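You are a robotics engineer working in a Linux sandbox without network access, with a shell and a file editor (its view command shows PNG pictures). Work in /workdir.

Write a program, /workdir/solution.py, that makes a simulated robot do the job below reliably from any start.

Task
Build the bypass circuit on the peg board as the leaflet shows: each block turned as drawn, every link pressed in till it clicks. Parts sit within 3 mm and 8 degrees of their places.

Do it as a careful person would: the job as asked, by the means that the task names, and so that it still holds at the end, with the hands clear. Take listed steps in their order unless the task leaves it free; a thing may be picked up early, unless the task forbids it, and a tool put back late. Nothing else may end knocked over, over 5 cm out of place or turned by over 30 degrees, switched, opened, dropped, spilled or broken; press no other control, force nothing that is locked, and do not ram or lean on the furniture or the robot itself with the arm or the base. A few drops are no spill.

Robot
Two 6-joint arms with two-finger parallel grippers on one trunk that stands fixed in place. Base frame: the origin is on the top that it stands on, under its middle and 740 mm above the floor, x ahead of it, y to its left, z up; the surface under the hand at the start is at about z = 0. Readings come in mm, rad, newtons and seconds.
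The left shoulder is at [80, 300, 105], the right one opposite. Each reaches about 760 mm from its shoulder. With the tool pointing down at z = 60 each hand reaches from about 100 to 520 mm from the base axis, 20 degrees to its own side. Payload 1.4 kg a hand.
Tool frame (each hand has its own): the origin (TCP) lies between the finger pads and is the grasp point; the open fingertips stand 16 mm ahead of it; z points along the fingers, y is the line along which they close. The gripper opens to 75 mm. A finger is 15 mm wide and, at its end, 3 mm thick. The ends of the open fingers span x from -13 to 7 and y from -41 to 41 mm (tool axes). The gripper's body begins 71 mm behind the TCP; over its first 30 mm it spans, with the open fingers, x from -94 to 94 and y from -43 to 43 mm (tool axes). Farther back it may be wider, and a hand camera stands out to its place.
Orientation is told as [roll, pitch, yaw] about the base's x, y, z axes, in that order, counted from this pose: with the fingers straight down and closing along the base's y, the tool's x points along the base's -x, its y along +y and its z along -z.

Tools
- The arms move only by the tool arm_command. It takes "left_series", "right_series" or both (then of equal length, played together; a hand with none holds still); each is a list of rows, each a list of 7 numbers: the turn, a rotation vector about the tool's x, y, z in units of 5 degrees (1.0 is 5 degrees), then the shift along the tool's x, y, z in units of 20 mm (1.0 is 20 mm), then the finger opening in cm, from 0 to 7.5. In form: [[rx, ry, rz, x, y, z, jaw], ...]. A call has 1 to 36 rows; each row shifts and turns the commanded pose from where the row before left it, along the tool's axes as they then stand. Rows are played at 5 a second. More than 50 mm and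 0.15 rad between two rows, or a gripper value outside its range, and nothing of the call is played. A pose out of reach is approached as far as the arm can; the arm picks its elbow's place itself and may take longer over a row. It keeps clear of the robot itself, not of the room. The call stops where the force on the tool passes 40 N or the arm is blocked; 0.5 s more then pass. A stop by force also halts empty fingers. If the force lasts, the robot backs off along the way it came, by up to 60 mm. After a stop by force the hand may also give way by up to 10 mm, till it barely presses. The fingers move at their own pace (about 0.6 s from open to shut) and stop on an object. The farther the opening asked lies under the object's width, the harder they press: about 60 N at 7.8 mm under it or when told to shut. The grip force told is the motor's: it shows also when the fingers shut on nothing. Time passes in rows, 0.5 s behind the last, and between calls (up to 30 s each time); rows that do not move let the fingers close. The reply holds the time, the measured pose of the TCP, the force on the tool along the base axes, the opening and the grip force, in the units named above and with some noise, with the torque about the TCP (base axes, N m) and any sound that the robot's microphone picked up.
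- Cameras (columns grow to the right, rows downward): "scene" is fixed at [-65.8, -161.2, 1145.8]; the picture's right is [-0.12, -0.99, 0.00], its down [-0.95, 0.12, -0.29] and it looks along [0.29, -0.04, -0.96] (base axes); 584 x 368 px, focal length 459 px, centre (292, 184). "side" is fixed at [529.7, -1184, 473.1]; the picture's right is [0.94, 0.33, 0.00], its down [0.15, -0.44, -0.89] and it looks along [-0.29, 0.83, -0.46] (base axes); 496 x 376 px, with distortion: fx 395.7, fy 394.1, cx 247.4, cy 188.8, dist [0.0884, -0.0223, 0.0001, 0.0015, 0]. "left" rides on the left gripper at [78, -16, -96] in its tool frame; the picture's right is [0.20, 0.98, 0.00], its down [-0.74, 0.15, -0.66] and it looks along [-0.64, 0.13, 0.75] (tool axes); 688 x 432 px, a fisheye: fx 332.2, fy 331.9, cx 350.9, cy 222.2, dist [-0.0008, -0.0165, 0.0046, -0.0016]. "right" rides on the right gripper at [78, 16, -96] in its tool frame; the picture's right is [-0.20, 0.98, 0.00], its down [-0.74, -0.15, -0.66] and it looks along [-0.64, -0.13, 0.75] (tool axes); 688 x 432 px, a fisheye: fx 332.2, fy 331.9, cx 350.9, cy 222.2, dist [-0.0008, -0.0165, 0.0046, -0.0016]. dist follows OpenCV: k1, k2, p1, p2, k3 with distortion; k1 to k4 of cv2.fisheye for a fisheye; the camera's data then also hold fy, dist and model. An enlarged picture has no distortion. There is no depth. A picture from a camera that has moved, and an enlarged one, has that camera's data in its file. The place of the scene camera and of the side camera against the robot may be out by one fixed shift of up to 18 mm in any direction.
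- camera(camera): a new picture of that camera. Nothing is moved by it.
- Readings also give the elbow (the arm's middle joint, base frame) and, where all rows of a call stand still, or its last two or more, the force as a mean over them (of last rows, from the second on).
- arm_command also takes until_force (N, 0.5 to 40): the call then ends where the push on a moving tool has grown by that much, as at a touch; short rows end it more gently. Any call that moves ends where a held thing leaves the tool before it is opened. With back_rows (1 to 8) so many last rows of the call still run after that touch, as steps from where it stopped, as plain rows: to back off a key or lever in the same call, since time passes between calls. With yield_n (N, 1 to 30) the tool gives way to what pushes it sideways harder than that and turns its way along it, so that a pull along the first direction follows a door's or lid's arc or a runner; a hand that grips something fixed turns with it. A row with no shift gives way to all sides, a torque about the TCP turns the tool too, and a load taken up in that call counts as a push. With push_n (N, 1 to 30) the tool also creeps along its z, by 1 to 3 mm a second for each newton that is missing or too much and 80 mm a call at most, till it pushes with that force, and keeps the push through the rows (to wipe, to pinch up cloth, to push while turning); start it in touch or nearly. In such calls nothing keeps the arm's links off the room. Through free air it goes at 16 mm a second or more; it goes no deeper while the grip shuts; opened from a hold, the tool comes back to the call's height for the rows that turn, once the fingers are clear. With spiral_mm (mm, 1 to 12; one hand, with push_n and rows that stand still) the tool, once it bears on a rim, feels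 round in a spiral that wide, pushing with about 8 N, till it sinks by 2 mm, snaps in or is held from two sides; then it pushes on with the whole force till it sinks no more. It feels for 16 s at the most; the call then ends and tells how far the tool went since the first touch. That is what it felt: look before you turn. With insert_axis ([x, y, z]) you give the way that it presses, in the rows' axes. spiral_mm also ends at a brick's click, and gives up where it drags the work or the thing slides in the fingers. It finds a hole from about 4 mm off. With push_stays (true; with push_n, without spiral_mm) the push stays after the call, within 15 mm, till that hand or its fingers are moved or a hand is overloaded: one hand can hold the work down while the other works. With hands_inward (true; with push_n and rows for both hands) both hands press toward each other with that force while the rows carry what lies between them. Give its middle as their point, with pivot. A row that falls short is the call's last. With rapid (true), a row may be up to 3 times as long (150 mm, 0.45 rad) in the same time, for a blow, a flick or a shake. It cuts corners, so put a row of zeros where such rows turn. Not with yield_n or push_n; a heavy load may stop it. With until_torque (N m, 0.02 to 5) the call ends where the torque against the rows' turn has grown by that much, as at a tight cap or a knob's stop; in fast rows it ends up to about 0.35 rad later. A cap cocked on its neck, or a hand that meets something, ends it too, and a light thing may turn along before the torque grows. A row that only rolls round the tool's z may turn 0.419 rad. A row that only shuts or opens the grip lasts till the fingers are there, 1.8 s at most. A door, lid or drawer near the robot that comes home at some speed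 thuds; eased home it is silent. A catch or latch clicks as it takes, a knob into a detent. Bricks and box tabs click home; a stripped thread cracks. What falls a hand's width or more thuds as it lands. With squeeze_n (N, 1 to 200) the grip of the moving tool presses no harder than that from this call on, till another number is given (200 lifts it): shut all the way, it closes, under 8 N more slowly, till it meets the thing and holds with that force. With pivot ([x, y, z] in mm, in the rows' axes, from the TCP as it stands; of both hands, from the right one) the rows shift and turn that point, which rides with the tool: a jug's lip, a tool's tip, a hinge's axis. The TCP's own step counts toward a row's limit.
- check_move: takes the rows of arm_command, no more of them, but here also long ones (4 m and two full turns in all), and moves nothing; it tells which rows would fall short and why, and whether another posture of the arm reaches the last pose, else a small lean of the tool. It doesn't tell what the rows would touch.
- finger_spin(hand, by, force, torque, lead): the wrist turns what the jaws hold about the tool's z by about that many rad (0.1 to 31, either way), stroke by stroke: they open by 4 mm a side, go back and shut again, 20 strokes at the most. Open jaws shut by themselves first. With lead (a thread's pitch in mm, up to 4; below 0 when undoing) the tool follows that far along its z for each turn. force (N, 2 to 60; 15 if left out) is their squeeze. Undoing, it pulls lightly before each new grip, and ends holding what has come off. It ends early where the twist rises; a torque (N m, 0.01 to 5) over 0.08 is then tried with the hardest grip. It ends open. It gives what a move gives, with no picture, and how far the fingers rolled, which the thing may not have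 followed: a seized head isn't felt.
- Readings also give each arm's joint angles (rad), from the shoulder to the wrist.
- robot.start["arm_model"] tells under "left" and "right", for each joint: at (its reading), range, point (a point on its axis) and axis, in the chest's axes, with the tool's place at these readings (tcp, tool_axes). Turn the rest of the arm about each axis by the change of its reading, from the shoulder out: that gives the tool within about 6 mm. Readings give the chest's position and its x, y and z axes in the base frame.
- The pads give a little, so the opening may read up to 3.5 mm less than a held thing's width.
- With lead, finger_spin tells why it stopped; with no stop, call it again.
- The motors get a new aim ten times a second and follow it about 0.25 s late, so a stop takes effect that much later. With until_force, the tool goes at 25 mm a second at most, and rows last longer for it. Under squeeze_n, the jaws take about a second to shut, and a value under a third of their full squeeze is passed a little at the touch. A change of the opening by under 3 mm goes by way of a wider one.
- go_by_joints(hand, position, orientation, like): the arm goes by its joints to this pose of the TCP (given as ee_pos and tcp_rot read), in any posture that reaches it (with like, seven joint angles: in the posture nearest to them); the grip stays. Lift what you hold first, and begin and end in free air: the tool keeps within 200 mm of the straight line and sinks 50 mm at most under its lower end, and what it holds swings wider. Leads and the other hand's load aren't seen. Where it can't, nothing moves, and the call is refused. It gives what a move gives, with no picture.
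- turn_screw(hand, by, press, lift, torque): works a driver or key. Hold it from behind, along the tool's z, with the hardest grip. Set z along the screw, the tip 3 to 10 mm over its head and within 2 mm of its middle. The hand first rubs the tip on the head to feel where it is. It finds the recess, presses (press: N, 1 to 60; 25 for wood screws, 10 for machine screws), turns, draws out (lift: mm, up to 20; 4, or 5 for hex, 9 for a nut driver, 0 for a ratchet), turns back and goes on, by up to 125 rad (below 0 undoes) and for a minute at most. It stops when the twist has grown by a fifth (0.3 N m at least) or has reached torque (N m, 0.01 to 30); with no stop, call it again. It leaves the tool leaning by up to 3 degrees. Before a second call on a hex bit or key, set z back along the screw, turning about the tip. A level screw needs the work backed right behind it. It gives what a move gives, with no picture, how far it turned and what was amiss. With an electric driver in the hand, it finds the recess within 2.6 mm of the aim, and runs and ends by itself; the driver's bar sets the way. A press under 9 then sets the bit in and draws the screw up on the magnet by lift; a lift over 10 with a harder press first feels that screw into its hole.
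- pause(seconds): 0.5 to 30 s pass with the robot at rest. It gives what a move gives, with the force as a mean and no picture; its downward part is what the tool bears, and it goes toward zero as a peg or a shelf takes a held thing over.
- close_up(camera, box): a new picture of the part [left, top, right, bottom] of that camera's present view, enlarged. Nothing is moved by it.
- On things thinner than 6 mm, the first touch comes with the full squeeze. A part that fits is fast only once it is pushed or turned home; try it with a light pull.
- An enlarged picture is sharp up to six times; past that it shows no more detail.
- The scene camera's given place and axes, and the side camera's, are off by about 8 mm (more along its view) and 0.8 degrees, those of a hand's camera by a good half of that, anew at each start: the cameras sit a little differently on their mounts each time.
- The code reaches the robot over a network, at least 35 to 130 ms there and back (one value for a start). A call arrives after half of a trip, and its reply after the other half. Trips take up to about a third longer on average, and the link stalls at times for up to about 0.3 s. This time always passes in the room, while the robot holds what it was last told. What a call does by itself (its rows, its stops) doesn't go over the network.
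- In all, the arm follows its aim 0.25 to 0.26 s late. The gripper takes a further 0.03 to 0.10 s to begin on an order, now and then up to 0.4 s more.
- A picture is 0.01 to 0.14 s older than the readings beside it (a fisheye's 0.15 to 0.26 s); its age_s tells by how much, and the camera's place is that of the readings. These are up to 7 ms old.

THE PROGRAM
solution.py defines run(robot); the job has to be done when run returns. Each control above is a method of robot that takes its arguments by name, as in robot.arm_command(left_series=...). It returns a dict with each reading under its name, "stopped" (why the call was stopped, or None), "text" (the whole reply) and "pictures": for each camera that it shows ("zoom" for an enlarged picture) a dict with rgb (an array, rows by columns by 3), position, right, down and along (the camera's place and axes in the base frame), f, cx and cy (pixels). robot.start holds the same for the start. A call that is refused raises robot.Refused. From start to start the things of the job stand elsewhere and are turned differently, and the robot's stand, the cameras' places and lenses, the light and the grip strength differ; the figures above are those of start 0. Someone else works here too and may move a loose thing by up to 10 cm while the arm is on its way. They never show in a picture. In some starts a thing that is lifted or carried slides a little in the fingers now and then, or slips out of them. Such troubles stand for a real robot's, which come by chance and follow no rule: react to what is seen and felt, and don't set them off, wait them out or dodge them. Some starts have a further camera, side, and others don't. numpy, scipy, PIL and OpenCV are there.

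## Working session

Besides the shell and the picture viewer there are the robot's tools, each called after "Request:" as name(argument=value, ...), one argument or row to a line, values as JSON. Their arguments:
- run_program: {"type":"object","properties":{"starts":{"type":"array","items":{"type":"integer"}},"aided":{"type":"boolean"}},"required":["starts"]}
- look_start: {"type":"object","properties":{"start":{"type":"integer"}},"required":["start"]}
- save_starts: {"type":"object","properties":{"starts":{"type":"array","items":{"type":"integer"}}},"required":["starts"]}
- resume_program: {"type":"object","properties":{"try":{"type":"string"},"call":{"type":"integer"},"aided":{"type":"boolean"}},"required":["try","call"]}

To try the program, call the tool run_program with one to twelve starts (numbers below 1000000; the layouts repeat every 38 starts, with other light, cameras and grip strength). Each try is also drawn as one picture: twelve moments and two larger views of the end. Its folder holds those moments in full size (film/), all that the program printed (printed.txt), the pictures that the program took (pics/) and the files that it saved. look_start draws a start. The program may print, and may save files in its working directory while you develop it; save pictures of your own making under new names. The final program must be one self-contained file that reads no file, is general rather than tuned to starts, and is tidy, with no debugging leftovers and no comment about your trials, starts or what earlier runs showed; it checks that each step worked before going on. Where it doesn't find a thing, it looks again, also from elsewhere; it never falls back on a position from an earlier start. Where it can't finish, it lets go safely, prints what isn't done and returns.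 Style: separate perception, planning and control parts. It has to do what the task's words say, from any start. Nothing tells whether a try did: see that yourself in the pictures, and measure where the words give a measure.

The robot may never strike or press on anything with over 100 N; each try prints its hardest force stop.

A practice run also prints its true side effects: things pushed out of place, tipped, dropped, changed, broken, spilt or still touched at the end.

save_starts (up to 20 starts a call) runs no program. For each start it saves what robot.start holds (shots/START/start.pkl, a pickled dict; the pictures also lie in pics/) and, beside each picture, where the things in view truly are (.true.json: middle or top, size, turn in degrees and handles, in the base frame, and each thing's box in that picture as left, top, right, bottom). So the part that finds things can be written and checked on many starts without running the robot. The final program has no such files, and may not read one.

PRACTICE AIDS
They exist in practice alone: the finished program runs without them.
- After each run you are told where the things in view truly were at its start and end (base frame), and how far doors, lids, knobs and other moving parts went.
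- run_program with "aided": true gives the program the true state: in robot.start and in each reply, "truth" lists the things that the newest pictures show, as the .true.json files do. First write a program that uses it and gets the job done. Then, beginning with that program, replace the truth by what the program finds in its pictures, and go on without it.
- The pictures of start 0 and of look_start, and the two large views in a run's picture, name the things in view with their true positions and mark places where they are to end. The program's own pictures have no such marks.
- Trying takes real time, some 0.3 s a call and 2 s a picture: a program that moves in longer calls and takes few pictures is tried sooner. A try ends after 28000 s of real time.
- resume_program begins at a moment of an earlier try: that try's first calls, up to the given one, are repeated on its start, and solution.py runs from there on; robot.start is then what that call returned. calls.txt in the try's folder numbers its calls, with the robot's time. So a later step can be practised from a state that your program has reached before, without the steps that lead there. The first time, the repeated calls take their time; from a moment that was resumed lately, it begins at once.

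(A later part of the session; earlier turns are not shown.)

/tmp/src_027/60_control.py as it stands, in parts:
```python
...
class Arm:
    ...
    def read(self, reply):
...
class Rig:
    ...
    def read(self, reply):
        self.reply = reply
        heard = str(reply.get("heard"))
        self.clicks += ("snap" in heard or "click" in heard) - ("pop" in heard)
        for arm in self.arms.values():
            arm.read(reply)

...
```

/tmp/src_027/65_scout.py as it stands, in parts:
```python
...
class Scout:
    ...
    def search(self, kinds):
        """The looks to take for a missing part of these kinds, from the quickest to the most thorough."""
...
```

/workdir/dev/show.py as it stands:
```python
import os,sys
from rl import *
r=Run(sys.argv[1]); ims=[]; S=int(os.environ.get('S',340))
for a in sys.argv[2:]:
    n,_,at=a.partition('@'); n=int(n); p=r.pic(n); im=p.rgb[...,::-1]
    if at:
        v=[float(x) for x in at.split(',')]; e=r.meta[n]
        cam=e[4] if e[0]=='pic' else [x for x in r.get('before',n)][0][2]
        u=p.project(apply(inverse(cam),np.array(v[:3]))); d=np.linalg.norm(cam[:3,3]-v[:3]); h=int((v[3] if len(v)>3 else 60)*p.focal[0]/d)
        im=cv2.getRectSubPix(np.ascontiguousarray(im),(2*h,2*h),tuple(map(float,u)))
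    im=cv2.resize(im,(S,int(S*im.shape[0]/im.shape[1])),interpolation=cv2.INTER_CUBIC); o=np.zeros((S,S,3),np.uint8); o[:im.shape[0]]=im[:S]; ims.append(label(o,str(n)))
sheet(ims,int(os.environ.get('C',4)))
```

View /tmp/o.png

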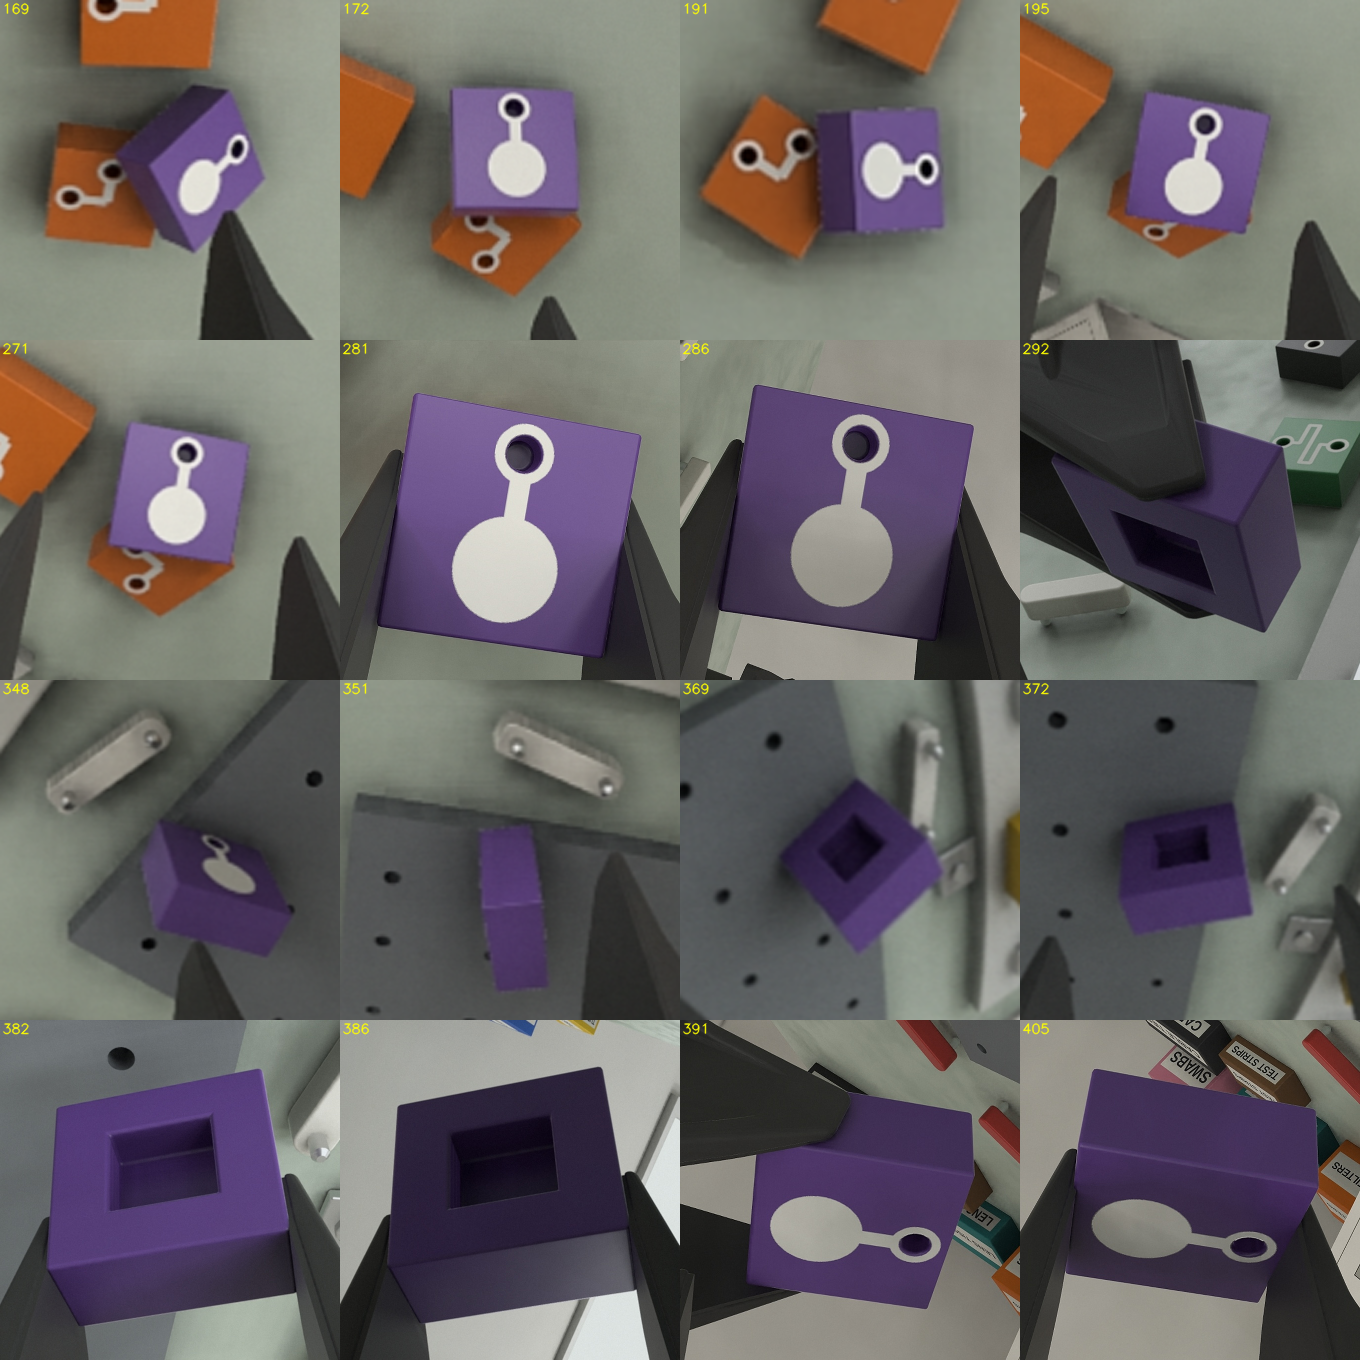

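```bash
cd /workdir/dev; awk '$1>=1302' ../runs/027_start49/out.txt | grep -v "board p\|push from\|locate\|load p\|grip off" | cut -c1-130; S=300 python3 show.py 027_start49 524@405,-404,12,45 575@330,-334,40,70 593@330,-334,40,70 625@330,-334,40,70 755 760 811 1196@280,-330,25,70 1202@280,-330,25,70 1222@280,-330,25,70 1261@280,-330,25,70 1290@300,-300,25,90
```

```text
1302 2216   parts p1302 3s
1302 2216  plan 0s 1 ('R', 'sho(632,-559,13 up 8 s171)', 'axis', 1, 'g5.3 c14.2 care0')
1306 2227   parts p1306 0s sho(632,-558,11 up 9 s144)
1306 2227  plan 0s 1 ('R', 'sho(632,-558,11 up 9 s144)', 'axis', 1, 'g5.3 c13.5 care0')
1317 2243  SETDOWN [ 510. -410.    0.] up
1326 2253  plan 0s 1 ('R', 'sho(510,-410,12 up 0 s144)', 'axis', 1, 'g0.5 c2.6 care0')
1329 2257   parts p1329 1s sho(502,-409,18 up -1 s152)
1329 2257  plan 0s 1 ('R', 'sho(502,-409,18 up -1 s152)', 'axis', 1, 'g0.5 c1.9 care0')
1340 2275  SEAT short link at (-72, -60) on the board real 2261
1352 2287   pushed True [-0.3  1.4  1.4] 3.6/1.5/-0N 1.4/1.5/2N [0. 0. 0. 1. 1.]
1359 2302  END real 2280
```

View /tmp/o.png

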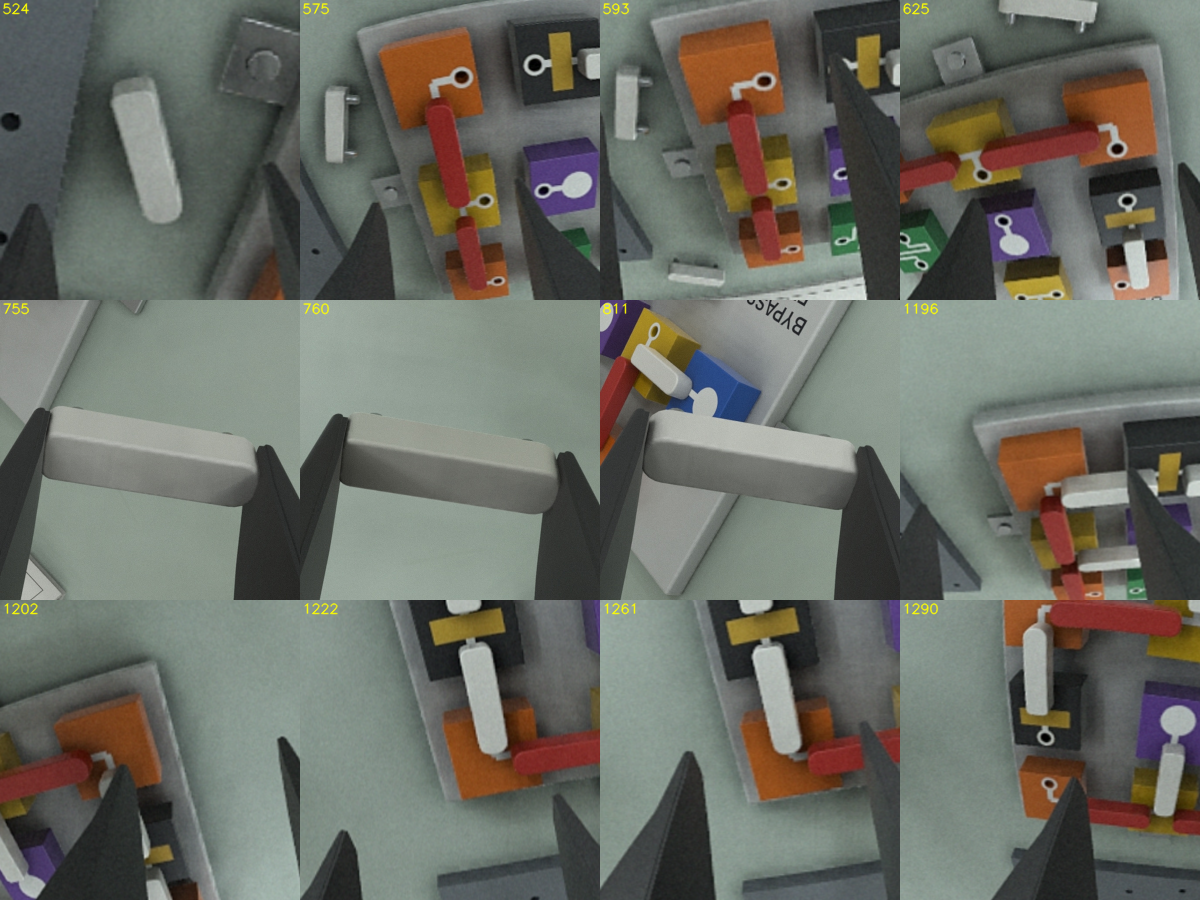

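```bash
cd /workdir; sed -n 122,260p src/35_layout.py; cat src/12_parts.py | sed -n 1,125p
```

```text
    def board_members(self):
        pegs = [(PEG, shift(slot.x, slot.y, BOARD_SIZE[2]))
                for slot in SLOTS if not slot.kind.is_link and slot not in self.filled]
        return [(PLATE, np.eye(4)), *pegs, *((slot.kind.shape, slot.pose) for slot in self.filled)]

    def plates(self):
        tabs = [Body(TAB, self.board @ shift(0, side * (BOARD_SIZE[1] / 2 + 11), 0)) for side in (-1, 1)]
        rack = [] if self.rack is None else [Body(RACK.covers[0], self.rack)]
        return [Body(PLATE.covers[0], self.board), *tabs, *rack, *ARM_PLATES]

    def fittings(self):
        """The free pegs and the parts in place."""
        return [Body(shape.covers[0], self.board @ frame) for shape, frame in self.board_members()[1:]]

    def furniture(self):
        return MAST + self.clutter + ([] if self.leaflet is None else [Body(LEAFLET_STAND, self.leaflet, 6.0)])

    def fixed_bodies(self):
        return self.plates() + self.fittings() + self.furniture()

    def near(self, point, radius):
        """Which cells of the table lie round a point."""
        return np.linalg.norm(self.cells - point[:2], axis=1) < radius

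    def open_table(self):
        """The cells round the board that have been seen, where a part may be set down if nothing lies there."""
        return self.cells[np.isfinite(self.cell_doubts) & self.near(self.board[:3, 3], 360)
                          & (np.abs(self.cells[:, 0] - 310) < 210)]

    def unseen(self, doubt):
        """The cells where a part could lie within reach, and that have not been seen so closely."""
        within_reach = np.any([self.near(arm_base(side), 680) for side in SIDES.values()], 0)
        cells = self.cells[(self.cell_doubts > doubt) & within_reach & self.near(self.board[:3, 3], 680)]
        feet = [Body(ARM_PLATES[0].solid, plate.pose) for plate in ARM_PLATES]
        return cells[~hidden(np.insert(cells, 2, 2.0, 1), np.array([320.0, 0.0, 1e5]), self.furniture() + feet)]

    def see_fixed_things(self, view, robot):
        """Find the rack, the leaflet and the clutter in the scene camera's view."""
        rack = locate([(RACK, np.eye(4))], view, shift(330, -100, 0), (130, 620, 9), spread(0.1, 2, 10, 0.1))
        leaflet = locate([(LEAFLET, np.eye(4))], view, shift(540, 0, 0), (90, 520, 12), spread(0.7, 2, 10, 2))
        self.rack = levelled(rack.pose) if rack.support > 0.5 else None
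        self.leaflet = levelled(leaflet.pose) if leaflet.support > 0.5 else None
        self.clutter = []
        self.clutter = find_clutter(view, robot + self.furniture())

    def fit_board(self, view, robot, doubt):
        """The board in a hand's view, given the deviations of a twist of the camera."""
        camera, members, guess = view[1], self.board_members(), self.board
        screens = robot + [part.body for part in self.loose if part.doubt < 10]
        swing = 2.2 * math.hypot(doubt[:2].max(), doubt[3:5].max() / pose_gap(camera, guess)[0])
        if swing > 1.5 * DEG:
            twists = twist_grid(*[(swing, 1.5 * DEG)] * 2, (2.2 * doubt[2], 2.5 * DEG), 0, 0, (min(2.2 * doubt[5], 32), 8))
            seen = inverse(camera) @ guess
            rough = find_pose([(shape, seen @ frame) for shape, frame in members], view, camera,
                              2 * doubt + spread(0.5, 0.5, 2, 2), twists, 8, screens, 5, (8, 5, 3, 1.5, 1))
            guess = rough.pose @ seen
        return fit_pose(members, view, guess, spread(0.7, 0.7, 2, 2), screens, (3, 2, 1, 0.8))

    def sits(self, view, robot, board, slot):
        """Whether the slot's part shows in its place, turned as drawn; None if this view can't tell."""
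        others = [Body(other.kind.shape.covers[0], board @ other.pose) for other in self.filled if other is not slot]
        place = board @ slot.pose
        turns = attitudes(slot.kind, tipped=False)
        fit = max((fit_pose([(slot.kind.shape, np.eye(4))], view, place @ pose(rotation), spread(2, 3, 1.5, 1.5),
                            robot + others) for rotation in turns), key=lambda fit: fit.score)
        if share_in_view(slot.kind, fit, view) < 0.45:
            return None
        distance, angle = pose_gap(place, fit.pose)
        return bool(fit.support > 0.55 and distance < 2.5 and angle < 6 * DEG)

    def see_rack(self, view, robot):
        """Bring the rack's place up to date from a hand's view."""
        if self.rack is not None:
            fit = fit_pose([(RACK, np.eye(4))], view, self.rack, spread(0.2, 1.0, 4, 1), robot, (6, 3, 1.5, 1))
            if fit.count > 60 and fit.support > 0.55:
                self.rack = levelled(fit.pose)

    def see_parts(self, view, robot, low, high, doubt):
        """Bring the loose parts in a region up to date; gives those seen."""
        screens = robot + self.furniture() + self.fittings()
        top = TopView(view, low, high, 16.0, screens)
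        in_view = [part for part in self.loose if np.all((low < part.centre[:2]) & (part.centre[:2] < high))
                   and shows(view, apply(part.pose, part.kind.bounds.points), screens).mean() > 0.4]
        found, hints = find_parts(view, top, self.missing(), in_view, self.plates() + self.fittings(),
                                  screens + self.plates())
        if doubt == SCENE_DOUBT:
            self.hints = hints
        seen = []
        for fresh in found:
            known = [part for part in self.loose + self.lost if part.kind is fresh.kind and part not in seen
                     and np.linalg.norm(part.centre - fresh.centre) < 30]
            part = min(known, key=lambda part: np.linalg.norm(part.centre - fresh.centre), default=fresh)
            part.pose, part.doubt, part.score = fresh.pose, doubt, fresh.score
            seen.append(part)
        unseen = [part for part in self.loose if part not in seen]
        self.loose, self.lost = seen + unseen, [part for part in self.lost if part not in seen]
        for part in unseen:
            if top.share_shown(part.centre) > 0.97 or any(part.overlaps(other) for other in seen):
                self.forget(part)
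        self.cell_doubts = np.minimum(self.cell_doubts, np.where(top.shows_clearly(self.cells), doubt, np.inf))
        return seen

    def forget(self, part):
        """Give up a part's place; the table round it has to be seen anew."""
        if part in self.loose:
            self.loose.remove(part)
            self.lost.append(part)
        self.cell_doubts[self.near(part.centre, 130 if part.score > 110 else 30)] = np.inf


# ======================================================================
# The kit, the leaflet's plan and the gripper
# ======================================================================

BLOCK_WIDTH, BLOCK_HEIGHT, PORT = 40.0, 18.0, 13.0
LINK_WIDTH, LINK_HEIGHT, PIN_LENGTH, PIN_RADIUS = 12.0, 18.0, 7.0, 2.5
BOARD_SIZE = np.array([204.0, 244.0, 12.0])
RACK_SIZE = np.array([216.0, 168.0, 12.0])
LEAFLET_WIDTH, LEAFLET_LENGTH, LEAFLET_LEAN = 424.0, 304.0, 0.5
PEG_WIDTH, PEG_HEIGHT, PEG_CHAMFER = 18.0, 7.0, 1.6
PRINT_SCALE = 10


def block_print(ports, discs=(), strips=(), width=3.6):
    """The bright print on a block's top, as a picture with x to the right and y down."""
    def pixels(points):
        return np.round((np.array(points, float) + BLOCK_WIDTH / 2) * PRINT_SCALE - 0.5).astype(np.int32)

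    image = np.zeros((int(BLOCK_WIDTH * PRINT_SCALE),) * 2, np.uint8)
    for a, b, *own_width in strips:
        a, b = np.array(a, float), np.array(b, float)
        across = unit(b - a)[::-1] * [1, -1] * (own_width[0] if own_width else width) / 2
        cv2.fillConvexPoly(image, pixels([a - across, a + across, b + across, b - across]), 255)
    rings = [(port, 5.15, 255) for port in ports] + [(port, 3.35, 0) for port in ports]
    for centre, radius, value in [(*disc, 255) for disc in discs] + rings:
        cv2.circle(image, tuple(map(int, pixels(centre))), round(radius * PRINT_SCALE), value, -1)
    return image


def print_outline(image):
    """Points and tangents round the print, with the bright side to their left."""
    points, tangents = [], []
    for contour in cv2.findContours(image, cv2.RETR_LIST, cv2.CHAIN_APPROX_NONE)[0]:
        line = (contour[::-1, 0] + 0.5) / PRINT_SCALE - BLOCK_WIDTH / 2
        points.append(line[::PRINT_SCALE])
        tangents.append(unit(np.roll(line, -5, 0) - np.roll(line, 5, 0))[::PRINT_SCALE])
    return (np.insert(np.concatenate(points), 2, BLOCK_HEIGHT, 1), np.insert(np.concatenate(tangents), 2, 0, 1))


@dataclass(eq=False)
class Kind:
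    """A kind of part.  Its frame stands on the table under the upright part's middle."""
    name: str
    shape: Shape
    colour: tuple             # against the table, as logarithms: red over green, blue over green, brightness
    size: np.ndarray
    period: float             # the turn about z after which it looks the same
    is_link: bool
    close_shapes: list        # true enough for an enlarged picture, one for each way round that shows there

    def __post_init__(self):
        self.bounds = standing_box(self.size, spacing=6.0)
        self.berth = standing_box(self.size + (26, 26, 10), spacing=10.0)   # the room that seating it takes

    @property
    def centre(self):
        """The middle of its body."""
        return np.array([0, 0, (self.size[2] + self.is_link * PIN_LENGTH) / 2])


def block_kind(name, colour, period, image):
    body = rounded_box(BLOCK_WIDTH, BLOCK_WIDTH, 0, BLOCK_HEIGHT, (0.6, 0.6), 0.5, creases=False)
    size = np.array([BLOCK_WIDTH, BLOCK_WIDTH, BLOCK_HEIGHT])
    shape = Shape([body], print_outline(image), [standing_box(size)])
    return Kind(name, shape, colour, size, period, False, [shape])


def link_kind(name, colour, pitch, corners):
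    span = pitch - 2 * PORT
    size = np.array([span + LINK_WIDTH, LINK_WIDTH, LINK_HEIGHT])
    body = rounded_box(size[0], LINK_WIDTH, PIN_LENGTH, LINK_HEIGHT, (3.5, 3.5), 1.1, spacing=1.0)
    pin = [(radius * np.cos(angle), radius * np.sin(angle), z) for angle in np.arange(10) * np.pi / 5
           for radius, z in ((1.1, 0), (PIN_RADIUS, 1.6), (PIN_RADIUS, PIN_LENGTH))]
    pins = [Solid(np.add(pin, (x, 0, 0)), spacing=1.0, creases=False) for x in (-span / 2, span / 2)]
    cover = box([-size[0] / 2, -LINK_WIDTH / 2, PIN_LENGTH], [size[0] / 2, LINK_WIDTH / 2, size[2]])
    close_shapes = [Shape([rounded_box(size[0], LINK_WIDTH, PIN_LENGTH, LINK_HEIGHT, ends, 0.55, spacing=0.7), *pins])
                    for ends in sorted({corners, corners[::-1]})]
    return Kind(name, Shape([body, *pins], covers=[cover]), colour, size, np.pi, True, close_shapes)


EAST, NORTH, WEST, SOUTH, MIDDLE = (PORT, 0), (0, PORT), (-PORT, 0), (0, -PORT), (0, 0)
WELL_PRINT = block_print([EAST], [((-7.2, 0), 9.2)], [(MIDDLE, EAST)])
COIL_STRIPS = [(WEST, (-3.9, 0)), ((-5, 0), (-5, 15.4)), ((-5, 14.3), (0, 14.3)), ((0, 15.4), (0, -15.4)),
               ((0, -14.3), (5, -14.3)), ((5, -15.4), (5, 0)), ((3.9, 0), EAST)]

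INLET = block_kind("inlet block", (-0.47, 0.65, -0.6), 2 * np.pi, WELL_PRINT)
OUTLET = block_kind("outlet block", (0.38, 0.72, -0.48), 2 * np.pi, WELL_PRINT)
TEE = block_kind("tee block", (0.24, -1.25, -0.42), 2 * np.pi,
                 block_print([EAST, NORTH, SOUTH], strips=[(MIDDLE, EAST), (NORTH, SOUTH)]))
ELBOW = block_kind("elbow block", (0.68, -0.78, -0.52), 2 * np.pi,
                   block_print([EAST, NORTH], strips=[(MIDDLE, EAST), (MIDDLE, NORTH)]))
COIL = block_kind("coil block", (-0.72, -0.45, -0.73), np.pi, block_print([EAST, WEST], strips=COIL_STRIPS, width=2.2))
SENSOR = block_kind("sensor block", (0.04, 0.07, -1.18), np.pi,
                    block_print([EAST, WEST], strips=[(WEST, EAST), ((0, -14.4), (0, 14.4), 10.4)]))
WHITE_LINK = link_kind("short link", (0.055, 0.03, 0.2), 60, (2.8, 5.0))
RED_LINK = link_kind("long link", (1.3, 0.05, -0.9), 72, (5.0, 5.0))
KINDS = [INLET, OUTLET, TEE, ELBOW, COIL, SENSOR, WHITE_LINK, RED_LINK]


@dataclass(eq=False)
class Slot:
    """Where the leaflet puts a part.  The board's x points away from the robot, its y to the left."""
    step: int
    kind: Kind
    x: float
    y: float
    degrees: float

    @property
    def pose(self):
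        height = BOARD_SIZE[2] + self.kind.is_link * (BLOCK_HEIGHT - PIN_LENGTH)
        return flat_pose(self.x, self.y, self.degrees * DEG, height)

    def lies_on(self, other):
        return self.kind.is_link > other.kind.is_link and math.dist((self.x, self.y), (other.x, other.y)) < BLOCK_WIDTH

    def __str__(self):
        return f"{self.kind.name} at ({self.x}, {self.y}) on the board"


SLOTS = [
    Slot(2, INLET, 0, 90, -90), Slot(2, TEE, 0, 30, 90), Slot(2, OUTLET, 0, -30, -90), Slot(2, TEE, 0, -90, 90),
    Slot(3, ELBOW, 72, 30, 180), Slot(3, COIL, 72, -30, 90), Slot(3, ELBOW, 72, -90, 90),
    Slot(3, ELBOW, -72, 30, -90), Slot(3, SENSOR, -72, -30, 90), Slot(3, ELBOW, -72, -90, 0),
    *[Slot(4, RED_LINK, x, y, 0) for x in (36, -36) for y in (30, -90)],
```

```bash
cd /workdir; cat src/45_grasps.py src/50_planner.py
```

```text
# ======================================================================
# Planning: grasps and handovers
# ======================================================================

@dataclass(eq=False)
class Grasp:
    pose: np.ndarray          # of the tool, in the part's frame
    axis: int                 # the part's axis along which the fingers close
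    width: float
    cost: float = 0.0
    entry: np.ndarray = None  # the tool's pose before the fingers close, which may turn the part
    span: float = None        # the width that the part shows to the fingers then
    is_measured: bool = False

    def __post_init__(self):
        if self.entry is None:
            self.entry, self.span = self.pose, self.width


def grasps(kind, part_pose):
    """The ways to pinch a part from above, the best first."""
    down = -part_pose[2, :3]
    widths = kind.size - [0, 0, kind.is_link * PIN_LENGTH]
    found = []
    for axis, sign in itertools.product(range(3), (1, -1)):
        if abs(down[axis]) > np.sin(28 * DEG):
            continue
        closing = sign * np.eye(3)[axis]
        ahead = unit(down - down[axis] * np.eye(3)[axis])
        across = np.cross(closing, ahead)
        half_depth, half_length = np.abs([ahead, across]) @ widths / 2
        slides = (0, -3, 3) if half_length < 10 else (0,) if kind.is_link and axis == 2 else (0, -8, 8)
        for lean, overlap, slide in itertools.product((0, -14, 14, -28, 26, -38, -46), (1.0, 0.6), slides):
            axes = np.stack([across, closing, ahead], 1) @ rot_y(lean * DEG)
            lowest = max(ahead @ axes @ [x, 0, FINGERTIP] for x in (-7, 6))
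            pad = across @ axes @ [-2, 0, 10]
            depth = overlap * min(2 * half_depth - 2.8, 13.0) - half_depth
            position = kind.centre + (depth - lowest) * ahead + (slide - pad) * across
            found.append(Grasp(pose(axes, position), axis, widths[axis],
                               (lean / 20) ** 2 + 5 * (1 - overlap) + 1.5 * bool(slide)))
    return sorted(found, key=lambda grasp: grasp.cost)


def skewed(kind, grasp):
    """Variants of a grasp that meet the part at an angle and turn it square as the fingers close."""
    if kind.is_link and grasp.axis == 0:
        return
    closing = grasp.pose[:3, 1]
    along = unit(np.eye(3)[np.argmax(np.abs(grasp.pose[:3, 2]))])
    for yaw, roll in itertools.product((0, -15, 15, -30, 30), (0, -20, 20) if kind.is_link else (0,)):
        if yaw or roll:
            rotation = turn(along * yaw * DEG) @ turn(np.cross(closing, along) * roll * DEG)
            entry = pose(rotation, kind.centre - rotation @ kind.centre) @ grasp.pose
            span = grasp.width + 30 * math.sin(abs(yaw) * DEG) + 12 * math.sin(abs(roll) * DEG)
            yield replace(grasp, entry=entry, span=span, cost=grasp.cost + (abs(yaw) + abs(roll)) / 10)


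MEETING_TURNS = Rotation.random(1500, random_state=0).as_matrix()
MEETING_GAP, MEETING_RUN = 9.0, 45.0


def hands_fit(giver, given, taker, taken):
    """The room that two hands leave each other on one part, in the handover and on their ways out."""
    least = 10.0
    for give, take, back, forth in ((0, 1, 0, 0), (0, 1, 0, 12), (1, 0, 0, 0), (1, 0, 12, 0)):
        a = hand_bodies(giver, given.pose @ shift(0, 0, -back), given.width + 2 * MEETING_GAP * give)
        b = hand_bodies(taker, taken.pose @ shift(0, 0, -forth), taken.width + 2 * MEETING_GAP * take)
        least = min(Room(a).clearance(b, least), Room(b).clearance(a, least))
    return least


def find_meeting(giver, given, taker, taken, room):
    """A pose in the air at which one arm can take a part from the other, or None."""
    options = []
    for position, rotation in itertools.product(((260, 0, 140), (330, 0, 140), (280, 0, 200)), MEETING_TURNS):
        place = pose(rotation, position)
        tools = place @ given.pose, place @ taken.pose
        if max(tool[2, 2] for tool in tools) > 0.2 or (tools[0][1, 2] - tools[1][1, 2]) * giver.side > 0:
            continue
        joints = [posture.joints_for(tool @ shift(0, 0, -back), 0.12)
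                  for posture, tool in zip((giver, taker), tools) for back in (0, MEETING_RUN)]
        if all(angles is not None for angles in joints):
            options.append((position[2] / 100 + np.abs(np.array(joints)[:, 3:]).max(), place, joints))
    for _, place, joints in sorted(options, key=lambda option: option[0])[:40]:
        giving, taking = arm_bodies(giver.side, joints[0], 75), arm_bodies(taker.side, joints[2], 75)
        apart = min(Room(a).clearance(b[:6], 25) for a, b in ((giving, taking), (taking, giving)))
        if apart >= 25 and all(posture.clearance(room, angles, 15) >= 15
                               for posture, angles in zip((giver, giver, taker, taker), joints)):
            return place
    return None


# ======================================================================
# Planning: which part goes where, by which hand
# ======================================================================

HOVER = 35.0
SPOT = Solid([(46 * np.cos(a), 46 * np.sin(a), z) for a in np.arange(12) * np.pi / 6 for z in (1, 20)], spacing=12.0)


def parked(side):
    return np.array([2.3 * side, 0.1, 1.6, 1.44, 0.0, 0.0])


def looking_width(grasp):
    """An opening at which the camera sees the whole part between the fingers."""
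    return min(75.0, grasp.span + 44)


@dataclass(frozen=True)
class Care:
    """How much room a grasp has to leave."""
    gap: float                # between the open finger and the part
    clearance: float          # to everything else
    leeway: float             # before the robot itself bars the move
    skews: bool = False
    spares_loose_parts: bool = True


CARES = [Care(6.0, 1.5, 12.0), Care(4.0, -0.5, 6.0), Care(4.0, -0.5, 0.0, True), Care(4.0, -4.0, -8.0, True, False)]


@dataclass
class Delivery:
    """Where a held part goes: into a slot, onto the table, or to the other hand."""
    target: np.ndarray
    cost: float
    slot: Slot = None
    taken: Grasp = None


@dataclass
class Plan:
    part: Part
    side: int
    grasp: Grasp
    care: Care
    hover: np.ndarray         # joint angles above the grasp
    cost: float


def resting(kind, part_pose):
    """The part laid squarely on the table at the origin, the same side up."""
    up = part_pose[2, :3]
    axis = np.argmax(np.abs(up))
    rotation = turn_onto(np.sign(up[axis]) * np.eye(3)[axis], np.array([0.0, 0.0, 1.0]))
    if up[axis] < 0 and axis == 2:
        rotation = rot_x(np.pi)
    centred = pose(rotation, -rotation @ kind.centre)
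    return lifted(centred, -apply(centred, kind.bounds.corners)[:, 2].min())


class Planner:
    """Plans the next move of one part toward the open slots of its kind."""

    def __init__(self, layout, part, slots, joints, care):
        self.layout, self.part, self.kind, self.joints, self.care = layout, part, part.kind, joints, care
        self.others = [other.body for other in layout.loose if other is not part]
        self.slots = [slot for slot in slots if slot.kind is part.kind and self.is_free(layout.board @ slot.pose, -2.0)]
        self.postures = {side: Posture(side, layout.calibration.offsets(side)) for side in joints}
        self.rooms = {side: Room(layout.fixed_bodies() + self.others * care.spares_loose_parts
                                 + arm_bodies(-side, parked(-side), 75), floor=-3.0) for side in joints}
        self.upright_grasps = [grasp for grasp in grasps(part.kind, np.eye(4)) if grasp.cost < 2.0]
        self.into_slot = functools.cache(self._into_slot)

    def is_free(self, part_pose, clearance, bodies=()):
        bodies = [*bodies, *self.others]
        return not bodies or Room(bodies).clearance([Body(self.kind.bounds, part_pose)], clearance) >= clearance

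    def access(self, side, part_pose, grasp, picking=False):
        """The cost and the hover posture of picking along the fingers or of placing from above, or None."""
        posture, tool = self.postures[side], part_pose @ (grasp.entry if picking else grasp.pose)
        hover = backed(tool, HOVER) if picking else lifted(tool, HOVER)
        if (low := posture.joints_for(tool)) is None or (high := posture.joints_for(hover)) is None:
            return None
        leeway = min(20.0, trunk_leeway(side, tool), trunk_leeway(side, hover))
        if leeway < self.care.leeway:
            return None
        opening = (grasp.span if picking else grasp.width) + 2 * self.care.gap
        gap = replace(posture, opening=opening).clearance(self.rooms[side], low, 5.0)
        if gap < self.care.clearance or replace(posture, opening=looking_width(grasp)).clearance(
                self.rooms[side], high, 5.0) < self.care.clearance + 2:
            return None
        return 0.6 * (5.0 - gap) + 0.15 * (20.0 - leeway) + 0.3 * abs(low[5]) + 1.5 * max(0.0, 0.9 - high[2]), high

    def _into_slot(self, side, grasp):
        """The best way to seat the part as it is held, or None."""
        if self.kind.is_link and (grasp.axis != 1 or grasp.pose[2, 2] > -np.cos(34 * DEG)):
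            return None
        options = []
        for slot, yaw in itertools.product(self.slots, np.arange(0, 6, self.kind.period)):
            target = self.layout.board @ slot.pose @ pose(rot_z(yaw))
            if access := self.access(side, target, grasp):
                options.append(Delivery(target, access[0], slot))
        return min(options, key=lambda option: option.cost, default=None)

    def spots(self, near):
        """Free places on the table, those first that are near a point and the board."""
        places = self.layout.open_table()
        order = np.argsort(np.linalg.norm(places - near[:2], axis=1)
                           + 1.5 * np.linalg.norm(places - self.layout.board[:2, 3], axis=1))
        room = Room(self.layout.fixed_bodies() + self.others)
        return (place for place in places[order] if room.clearance([Body(SPOT, shift(*place, 0))], 1.0) >= 1.0)

    def onto_table(self, side, grasp, rest, onward):
        """A free place where the part can be set down in this rest, or None.

        With `onward`, a hand must be able to seat it from there.
        """
        if (rest @ grasp.pose)[2, 2] > -0.65:
            return None
        seating = [(other, next_grasp) for next_grasp in self.upright_grasps * onward for other in self.postures
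                   if self.into_slot(other, next_grasp)]
        if onward and not seating:
            return None
        middle = np.array([330.0, 200.0 * side])
        for place in self.spots(self.part.centre if onward else middle):
            options = []
            for yaw in np.arange(12) * np.pi / 6:
                target = flat_pose(*place, yaw) @ rest
                if self.postures[side].joints_for(lifted(target @ grasp.pose, HOVER + 20), 0.15) is None:
                    continue
                costs = [next_grasp.cost for other, next_grasp in seating if self.postures[other].joints_for(
                    lifted(target @ next_grasp.pose, HOVER + 20), 0.25) is not None]
                if costs or not onward:
                    options.append((min(costs, default=0.0), yaw, target))
            for _, _, target in sorted(options, key=lambda option: option[:2]):
                if self.access(side, target, grasp) and (
                        not onward or any(self.access(other, target, next_grasp, True) for other, next_grasp in seating)):
                    return Delivery(target, 8.0)
        return None

    def to_other_hand(self, side, grasp):
        """A handover after which the other hand can stand the part upright, or None."""
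        takes = [taken for taken in self.upright_grasps if taken.axis != grasp.axis
                 and (not self.kind.is_link or 0 in (taken.axis, grasp.axis))]
        room = Room(self.layout.fixed_bodies(), floor=25.0)
        for taken in sorted(takes, key=lambda taken: taken.cost + 3 * (self.into_slot(-side, taken) is None)):
            if hands_fit(side, grasp, -side, taken) > 1.5:
                meeting = find_meeting(self.postures[side], grasp, self.postures[-side], taken, room)
                if meeting is not None:
                    return Delivery(meeting, 8.0, taken=taken)
        return None

    def ways(self):
        """The kinds of delivery as functions of side and grasp, the best first."""
        rest, upright = resting(self.kind, self.part.pose), resting(self.kind, np.eye(4))
        relay = functools.partial(self.onto_table, rest=upright, onward=True)
        aside = [functools.partial(self.onto_table, rest=attitude, onward=False) for attitude in (upright, rest)]
        if self.part.pose[2, 2] > 0.8:
            return [self.into_slot, relay, aside[0]]
        return [self.into_slot, relay, aside[0], self.to_other_hand, aside[1]]

    def delivery(self, side, grasp, may_hand_over):
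        """What to do with the part as it is now held, or None."""
        ways = [way for way in self.ways() if may_hand_over or way != self.to_other_hand]
        return next(filter(None, (way(side, grasp) for way in ways)), None)

    def picks(self, sides, plain_only):
        """Plans to pick the part up, the best first.  A grasp that failed twice is left out."""
        picks, options = [], grasps(self.kind, self.part.pose)
        if self.care.skews:
            options = [variant for grasp in options for variant in skewed(self.kind, grasp)]
        for grasp, side in itertools.product(options, sides):
            gaps = [pose_gap(miss, self.part.pose @ grasp.entry) for miss in self.part.misses]
            misses = sum(distance < 12 and angle < 10 * DEG for distance, angle in gaps)
            if misses >= 2 or (plain_only and picks and grasp.cost > 2.0):
                continue
            if access := self.access(side, self.part.pose, grasp, True):
                travel = np.abs(access[1] - self.joints[side]).max()
                cost = grasp.cost + access[0] + 0.8 * min(travel, 1.5) + 3 * misses
                picks.append(Plan(self.part, side, grasp, self.care, access[1], cost))
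        return sorted(picks, key=lambda pick: pick.cost)

    def plan(self, sides, direct_only):
        """The grasp by one of these hands that leads to the best delivery, or None."""
        picks = self.picks(sides, direct_only)
        direct = [replace(pick, cost=pick.cost + delivery.cost) for pick in picks[:40]
                  if (delivery := self.into_slot(pick.side, pick.grasp))]
        best = min(direct, key=lambda pick: pick.cost, default=None)
        if direct_only or (best and best.cost < picks[0].cost + 8):
            return best
        for way in self.ways()[1:]:
            for pick in picks[:40 if way == self.to_other_hand else 6]:
                if way(pick.side, pick.grasp):
                    return replace(pick, cost=pick.cost + 8)
        return best
```

```bash
cd /workdir/runs; awk '$1>=676 && $1<830' 027_start53/out.txt | grep -v "board p\|push from\|locate" | cut -c1-140 | head -48; python3 - <<'E'
import glob,re,collections
W=collections.defaultdict(list)
for f in sorted(glob.glob('02[1-7]*/out.txt')):
    L=open(f).read().split('\n'); ax=None; out=[]; sd=None; w=None; ws=collections.defaultdict(list)
    for l in L:
        m=re.search(r"plan .*\('([LR])', '(\w\w\w)\((.*?) (up|lie|down).*'axis', (\d)",l)
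        if m: ax=(m[2],m[5])
        if 'HANDOVER' in l: ax=('ho','x')
        m=re.search(r'load p\d+ ([\d.]+) new',l)
        if m:
            w=float(m[1])
            if w<13: ws[ax[1]].append(w)
            elif w<41: ws['b'].append(w)
        m=re.search(r'SETDOWN \[\s*([-\d.]+)\s+([-\d.]+)',l)
        if m and not 38<w<41: sd=(float(m[1]),float(m[2]),w)
        if sd and ' parts p' in l:
            for m in re.finditer(r'(sho|lon)\((-?\d+),(-?\d+),-?\d+ (\w+)',l):
                if abs(float(m[2])-sd[0])+abs(float(m[3])-sd[1])<45: out.append(f'{sd[2]:.0f}{m[4]}'); sd=None; break
    print(f[:-8],{k:(min(v),max(v)) for k,v in ws.items()},*out)
E
```

```text
 680 1075   load p679 56.9 new [ 0.1  3.9 -0.5 -4.4  0.4  3. ]
 681 1079    ! stopped in row 12 (right hand): the held thing left the tool  None [[0.6, -0.1, -1.1]]
 681 1079  RECOVER the long link slipped in the right hand [(74.9, array([-107.8,  485.7,  157.6])), (0.0, array([ 201.5, -227. ,   69.7]))]
 684 1082  LOSE lon(204,-230,52 up 55 s204)
 684 1082   forget lon(204,-230,52 up 55 s204)
 684 1082  INSPECT [ 204.4 -229.8   51.8]
 687 1084   parts p687 1s lon(185,-271,11 up 63 s153)
 687 1084  plan 1s 3 ('R', 'lon(185,-271,11 up 63 s153)', 'axis', 0, 'g0.0 c8.4 care0')
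 690 1089   parts p690 1s lon(186,-270,10 up 63 s184)
 690 1089  plan 0s 1 ('R', 'lon(186,-270,10 up 63 s184)', 'axis', 0, 'g0.0 c8.2 care0')
 695 1096   grip off [ 0.1 -0.1  0.4 -0.6 -0.   0.8]
 700 1100   load p699 56.9 new [ 0.1  4.7 -0.3 -3.   0.3  1.2]
 701 1106  SETDOWN [210. -90.   0.] up
 704 1107   load p703 56.9 m [ 0.  0. -0.  0.  0. -0.]
 710 1115  plan 0s 3 ('L', 'lon(210,-90,12 up 30 s184)', 'axis', 1, 'g0.0 c1.8 care0')
 719 1147   parts p719 1s lon(200,-72,5 lie 30 s255)
 719 1147  plan 0s 1 ('L', 'lon(200,-72,5 lie 30 s255)', 'axis', 2, 'g0.0 c8.8 care0')
 722 1151   parts p722 2s lon(199,-73,6 lie 30 s248)
 722 1151  plan 0s 1 ('L', 'lon(199,-73,6 lie 30 s248)', 'axis', 2, 'g0.0 c8.5 care0')
 727 1159   grip off [-0.2  0.1 -0.  -0.  -0.2 -0.1]
 732 1163   load p731 10.1 new [ 0.2 -1.2  0.2 -1.1  0.1 -1.7]
 732 1163  HANDOVER [330.   0. 140.]
 737 1173   load p736 10.1 m [-0. -0. -0.  0. -0.  0.]
 742 1185   offered p741 [-0.  -1.7  1.1]
 747 1192   grip off [0.2 0.2 0.1 0.3 0.1 0.4]
 756 1213   load p755 56.9 new [ 0.1  5.3  0.3 -2.8 -0.3  2.8]
 758 1221  SETDOWN [190.  30.   0.] up
 761 1222   load p760 56.9 m [-0.3  1.8 -0.3 -0.6 -0.2 -0.1]
 767 1230  plan 0s 3 ('L', 'lon(190,30,12 up 0 s248)', 'axis', 1, 'g0.0 c1.7 care0')
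 775 1259   parts p775 1s lon(191,12,6 lie 2 s258)
 775 1259  plan 0s 1 ('L', 'lon(191,12,6 lie 2 s258)', 'axis', 2, 'g0.0 c8.8 care0')
 778 1263   parts p778 1s lon(191,13,5 lie 2 s266)
 778 1263  plan 0s 1 ('L', 'lon(191,13,5 lie 2 s266)', 'axis', 2, 'g0.0 c9.1 care0')
 783 1271   grip off [-0.1 -0.1 -0.3 -0.   0.2 -0.6]
 788 1274   load p787 9.8 new [-0.3 -0.8 -0.1  1.2  0.  -2.4]
 788 1274   ROLLED [-179.9    0.    -0.3   -0.2   -0.1   25.1]
 788 1274  HANDOVER [330.   0. 140.]
 792 1280   load p791 9.8 m [-0.  0. -0.  0. -0.  0.]
 797 1293   offered p796 [-0.5 -1.7  1.6]
 802 1300   grip off [ 0.2 -0.1  0.  -1.9 -0.6  0.4]
 811 1322   load p810 56.9 new [-0.4  5.4  0.2 -2.7  0.2  2.7]
 812 1328  SETDOWN [190.  30.   0.] up
 815 1328   load p814 56.9 m [ 0.  -0.  -0.   0.1 -0.   0.1]
 821 1338  plan 0s 3 ('L', 'lon(190,30,12 up 60 s266)', 'axis', 1, 'g0.0 c1.6 care0')
 829 1368   parts p829 1s lon(189,29,12 up 60 s218)
 829 1368  plan 0s 1 ('L', 'lon(189,29,12 up 60 s218)', 'axis', 1, 'g0.0 c0.4 care0')
021_start11 {'b': (39.2, 39.6), '1': (10.7, 11.1), '2': (10.0, 10.0)} 45up 57up
021_start17 {'b': (38.9, 39.6), '2': (9.9, 9.9), '1': (10.6, 10.9), 'x': (10.6, 10.6)} 45up 11up
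021_start3 {'b': (39.1, 39.5), '1': (10.6, 11.0), '2': (9.9, 9.9)} 45lie 45up 45up 11up
021_start9 {'b': (39.4, 39.6), '1': (10.8, 11.0), '2': (9.6, 10.1), 'x': (11.0, 11.0)} 45up 10lie 10lie 10lie 10lie 10lie 10lie 10lie 11up
022_start0 {'b': (39.4, 39.6), '1': (10.8, 11.0)} 11up 45up 45up 57up
022_start10 {'b': (39.2, 39.6), '1': (10.8, 11.2), '2': (10.1, 10.1)} 11up 11up 57up
022_start14 {'b': (39.3, 39.6), '2': (10.0, 10.0), '1': (10.8, 11.2), 'x': (11.1, 11.1)} 57up 11up 57up 11up 11up
022_start8 {'1': (10.6, 11.0), 'b': (39.1, 39.5), '2': (9.9, 11.0), 'x': (10.8, 10.8)} 11up 45lie 45lie 11up 45lie 45up
023_start12 {'b': (39.0, 39.6), '1': (10.8, 11.1)}
023_start13 {'b': (39.2, 39.6), '1': (10.7, 11.1)} 11up
023_start15 {'b': (39.2, 39.5), '1': (10.8, 11.0), 'x': (11.0, 11.0)} 57up
023_start19 {'1': (10.3, 11.0), 'b': (39.1, 39.5), 'x': (10.6, 10.6), '2': (9.9, 9.9)} 11up 10lie 45up
025_start1 {'b': (39.4, 39.7), '1': (10.9, 11.0), '2': (10.0, 10.0)} 11up 11up 11up 57up 45up
025_start12 {'b': (39.3, 39.6), '1': (10.8, 11.1), 'x': (11.1, 11.1)} 11up 45up
025_start4 {'b': (39.1, 39.8), '1': (10.6, 11.2)} 11up 57up 45up 11up
025_start5 {'b': (38.8, 39.5), '1': (10.8, 11.2), '2': (10.1, 10.1), 'x': (10.8, 10.8)} 11up 57up 45lie 45lie 45up 11up 11up
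026_start16 {'b': (39.4, 39.6), '1': (10.8, 11.0)} 45up 57up 45up 57up
026_start18 {'b': (39.2, 39.7), '1': (10.9, 11.0), '2': (10.0, 10.0)} 11up 45up
026_start6 {'b': (39.4, 39.7), '1': (10.8, 11.2)} 11up
026_start7 {'b': (39.2, 39.6), '1': (10.8, 11.2), 'x': (11.0, 11.0)}
027_start40 {'b': (39.1, 39.6), '1': (10.8, 11.0), '2': (10.6, 10.6)} 11up 11up 45up
027_start41 {'b': (38.7, 39.8)}
027_start43 {'b': (39.1, 39.5), '1': (10.6, 11.0), 'x': (10.6, 10.6), '2': (9.9, 9.9)} 11up 57up
027_start46 {'1': (10.8, 11.2), 'b': (39.2, 39.6), '2': (9.9, 9.9), 'x': (11.0, 11.0)} 11up 11up 45lie 11up 45up
027_start47 {'b': (39.3, 39.5), '1': (10.9, 11.2), '2': (9.9, 9.9)} 11up 11up 45lie 45lie 45lie 45up
027_start49 {'b': (39.1, 39.4), '1': (10.7, 10.9), '2': (9.9, 10.9)} 45lie 45lie 45lie 45lie 45lie 45up 45up 11up 57up 11up
027_start53 {'b': (38.6, 39.8), '1': (10.9, 10.9), '2': (9.8, 10.1), 'x': (10.9, 10.9)} 57lie 57lie 57up
027_start55 {'b': (39.3, 39.6), '2': (10.0, 10.0), '1': (10.7, 11.1)} 45up 45lie 45up
```

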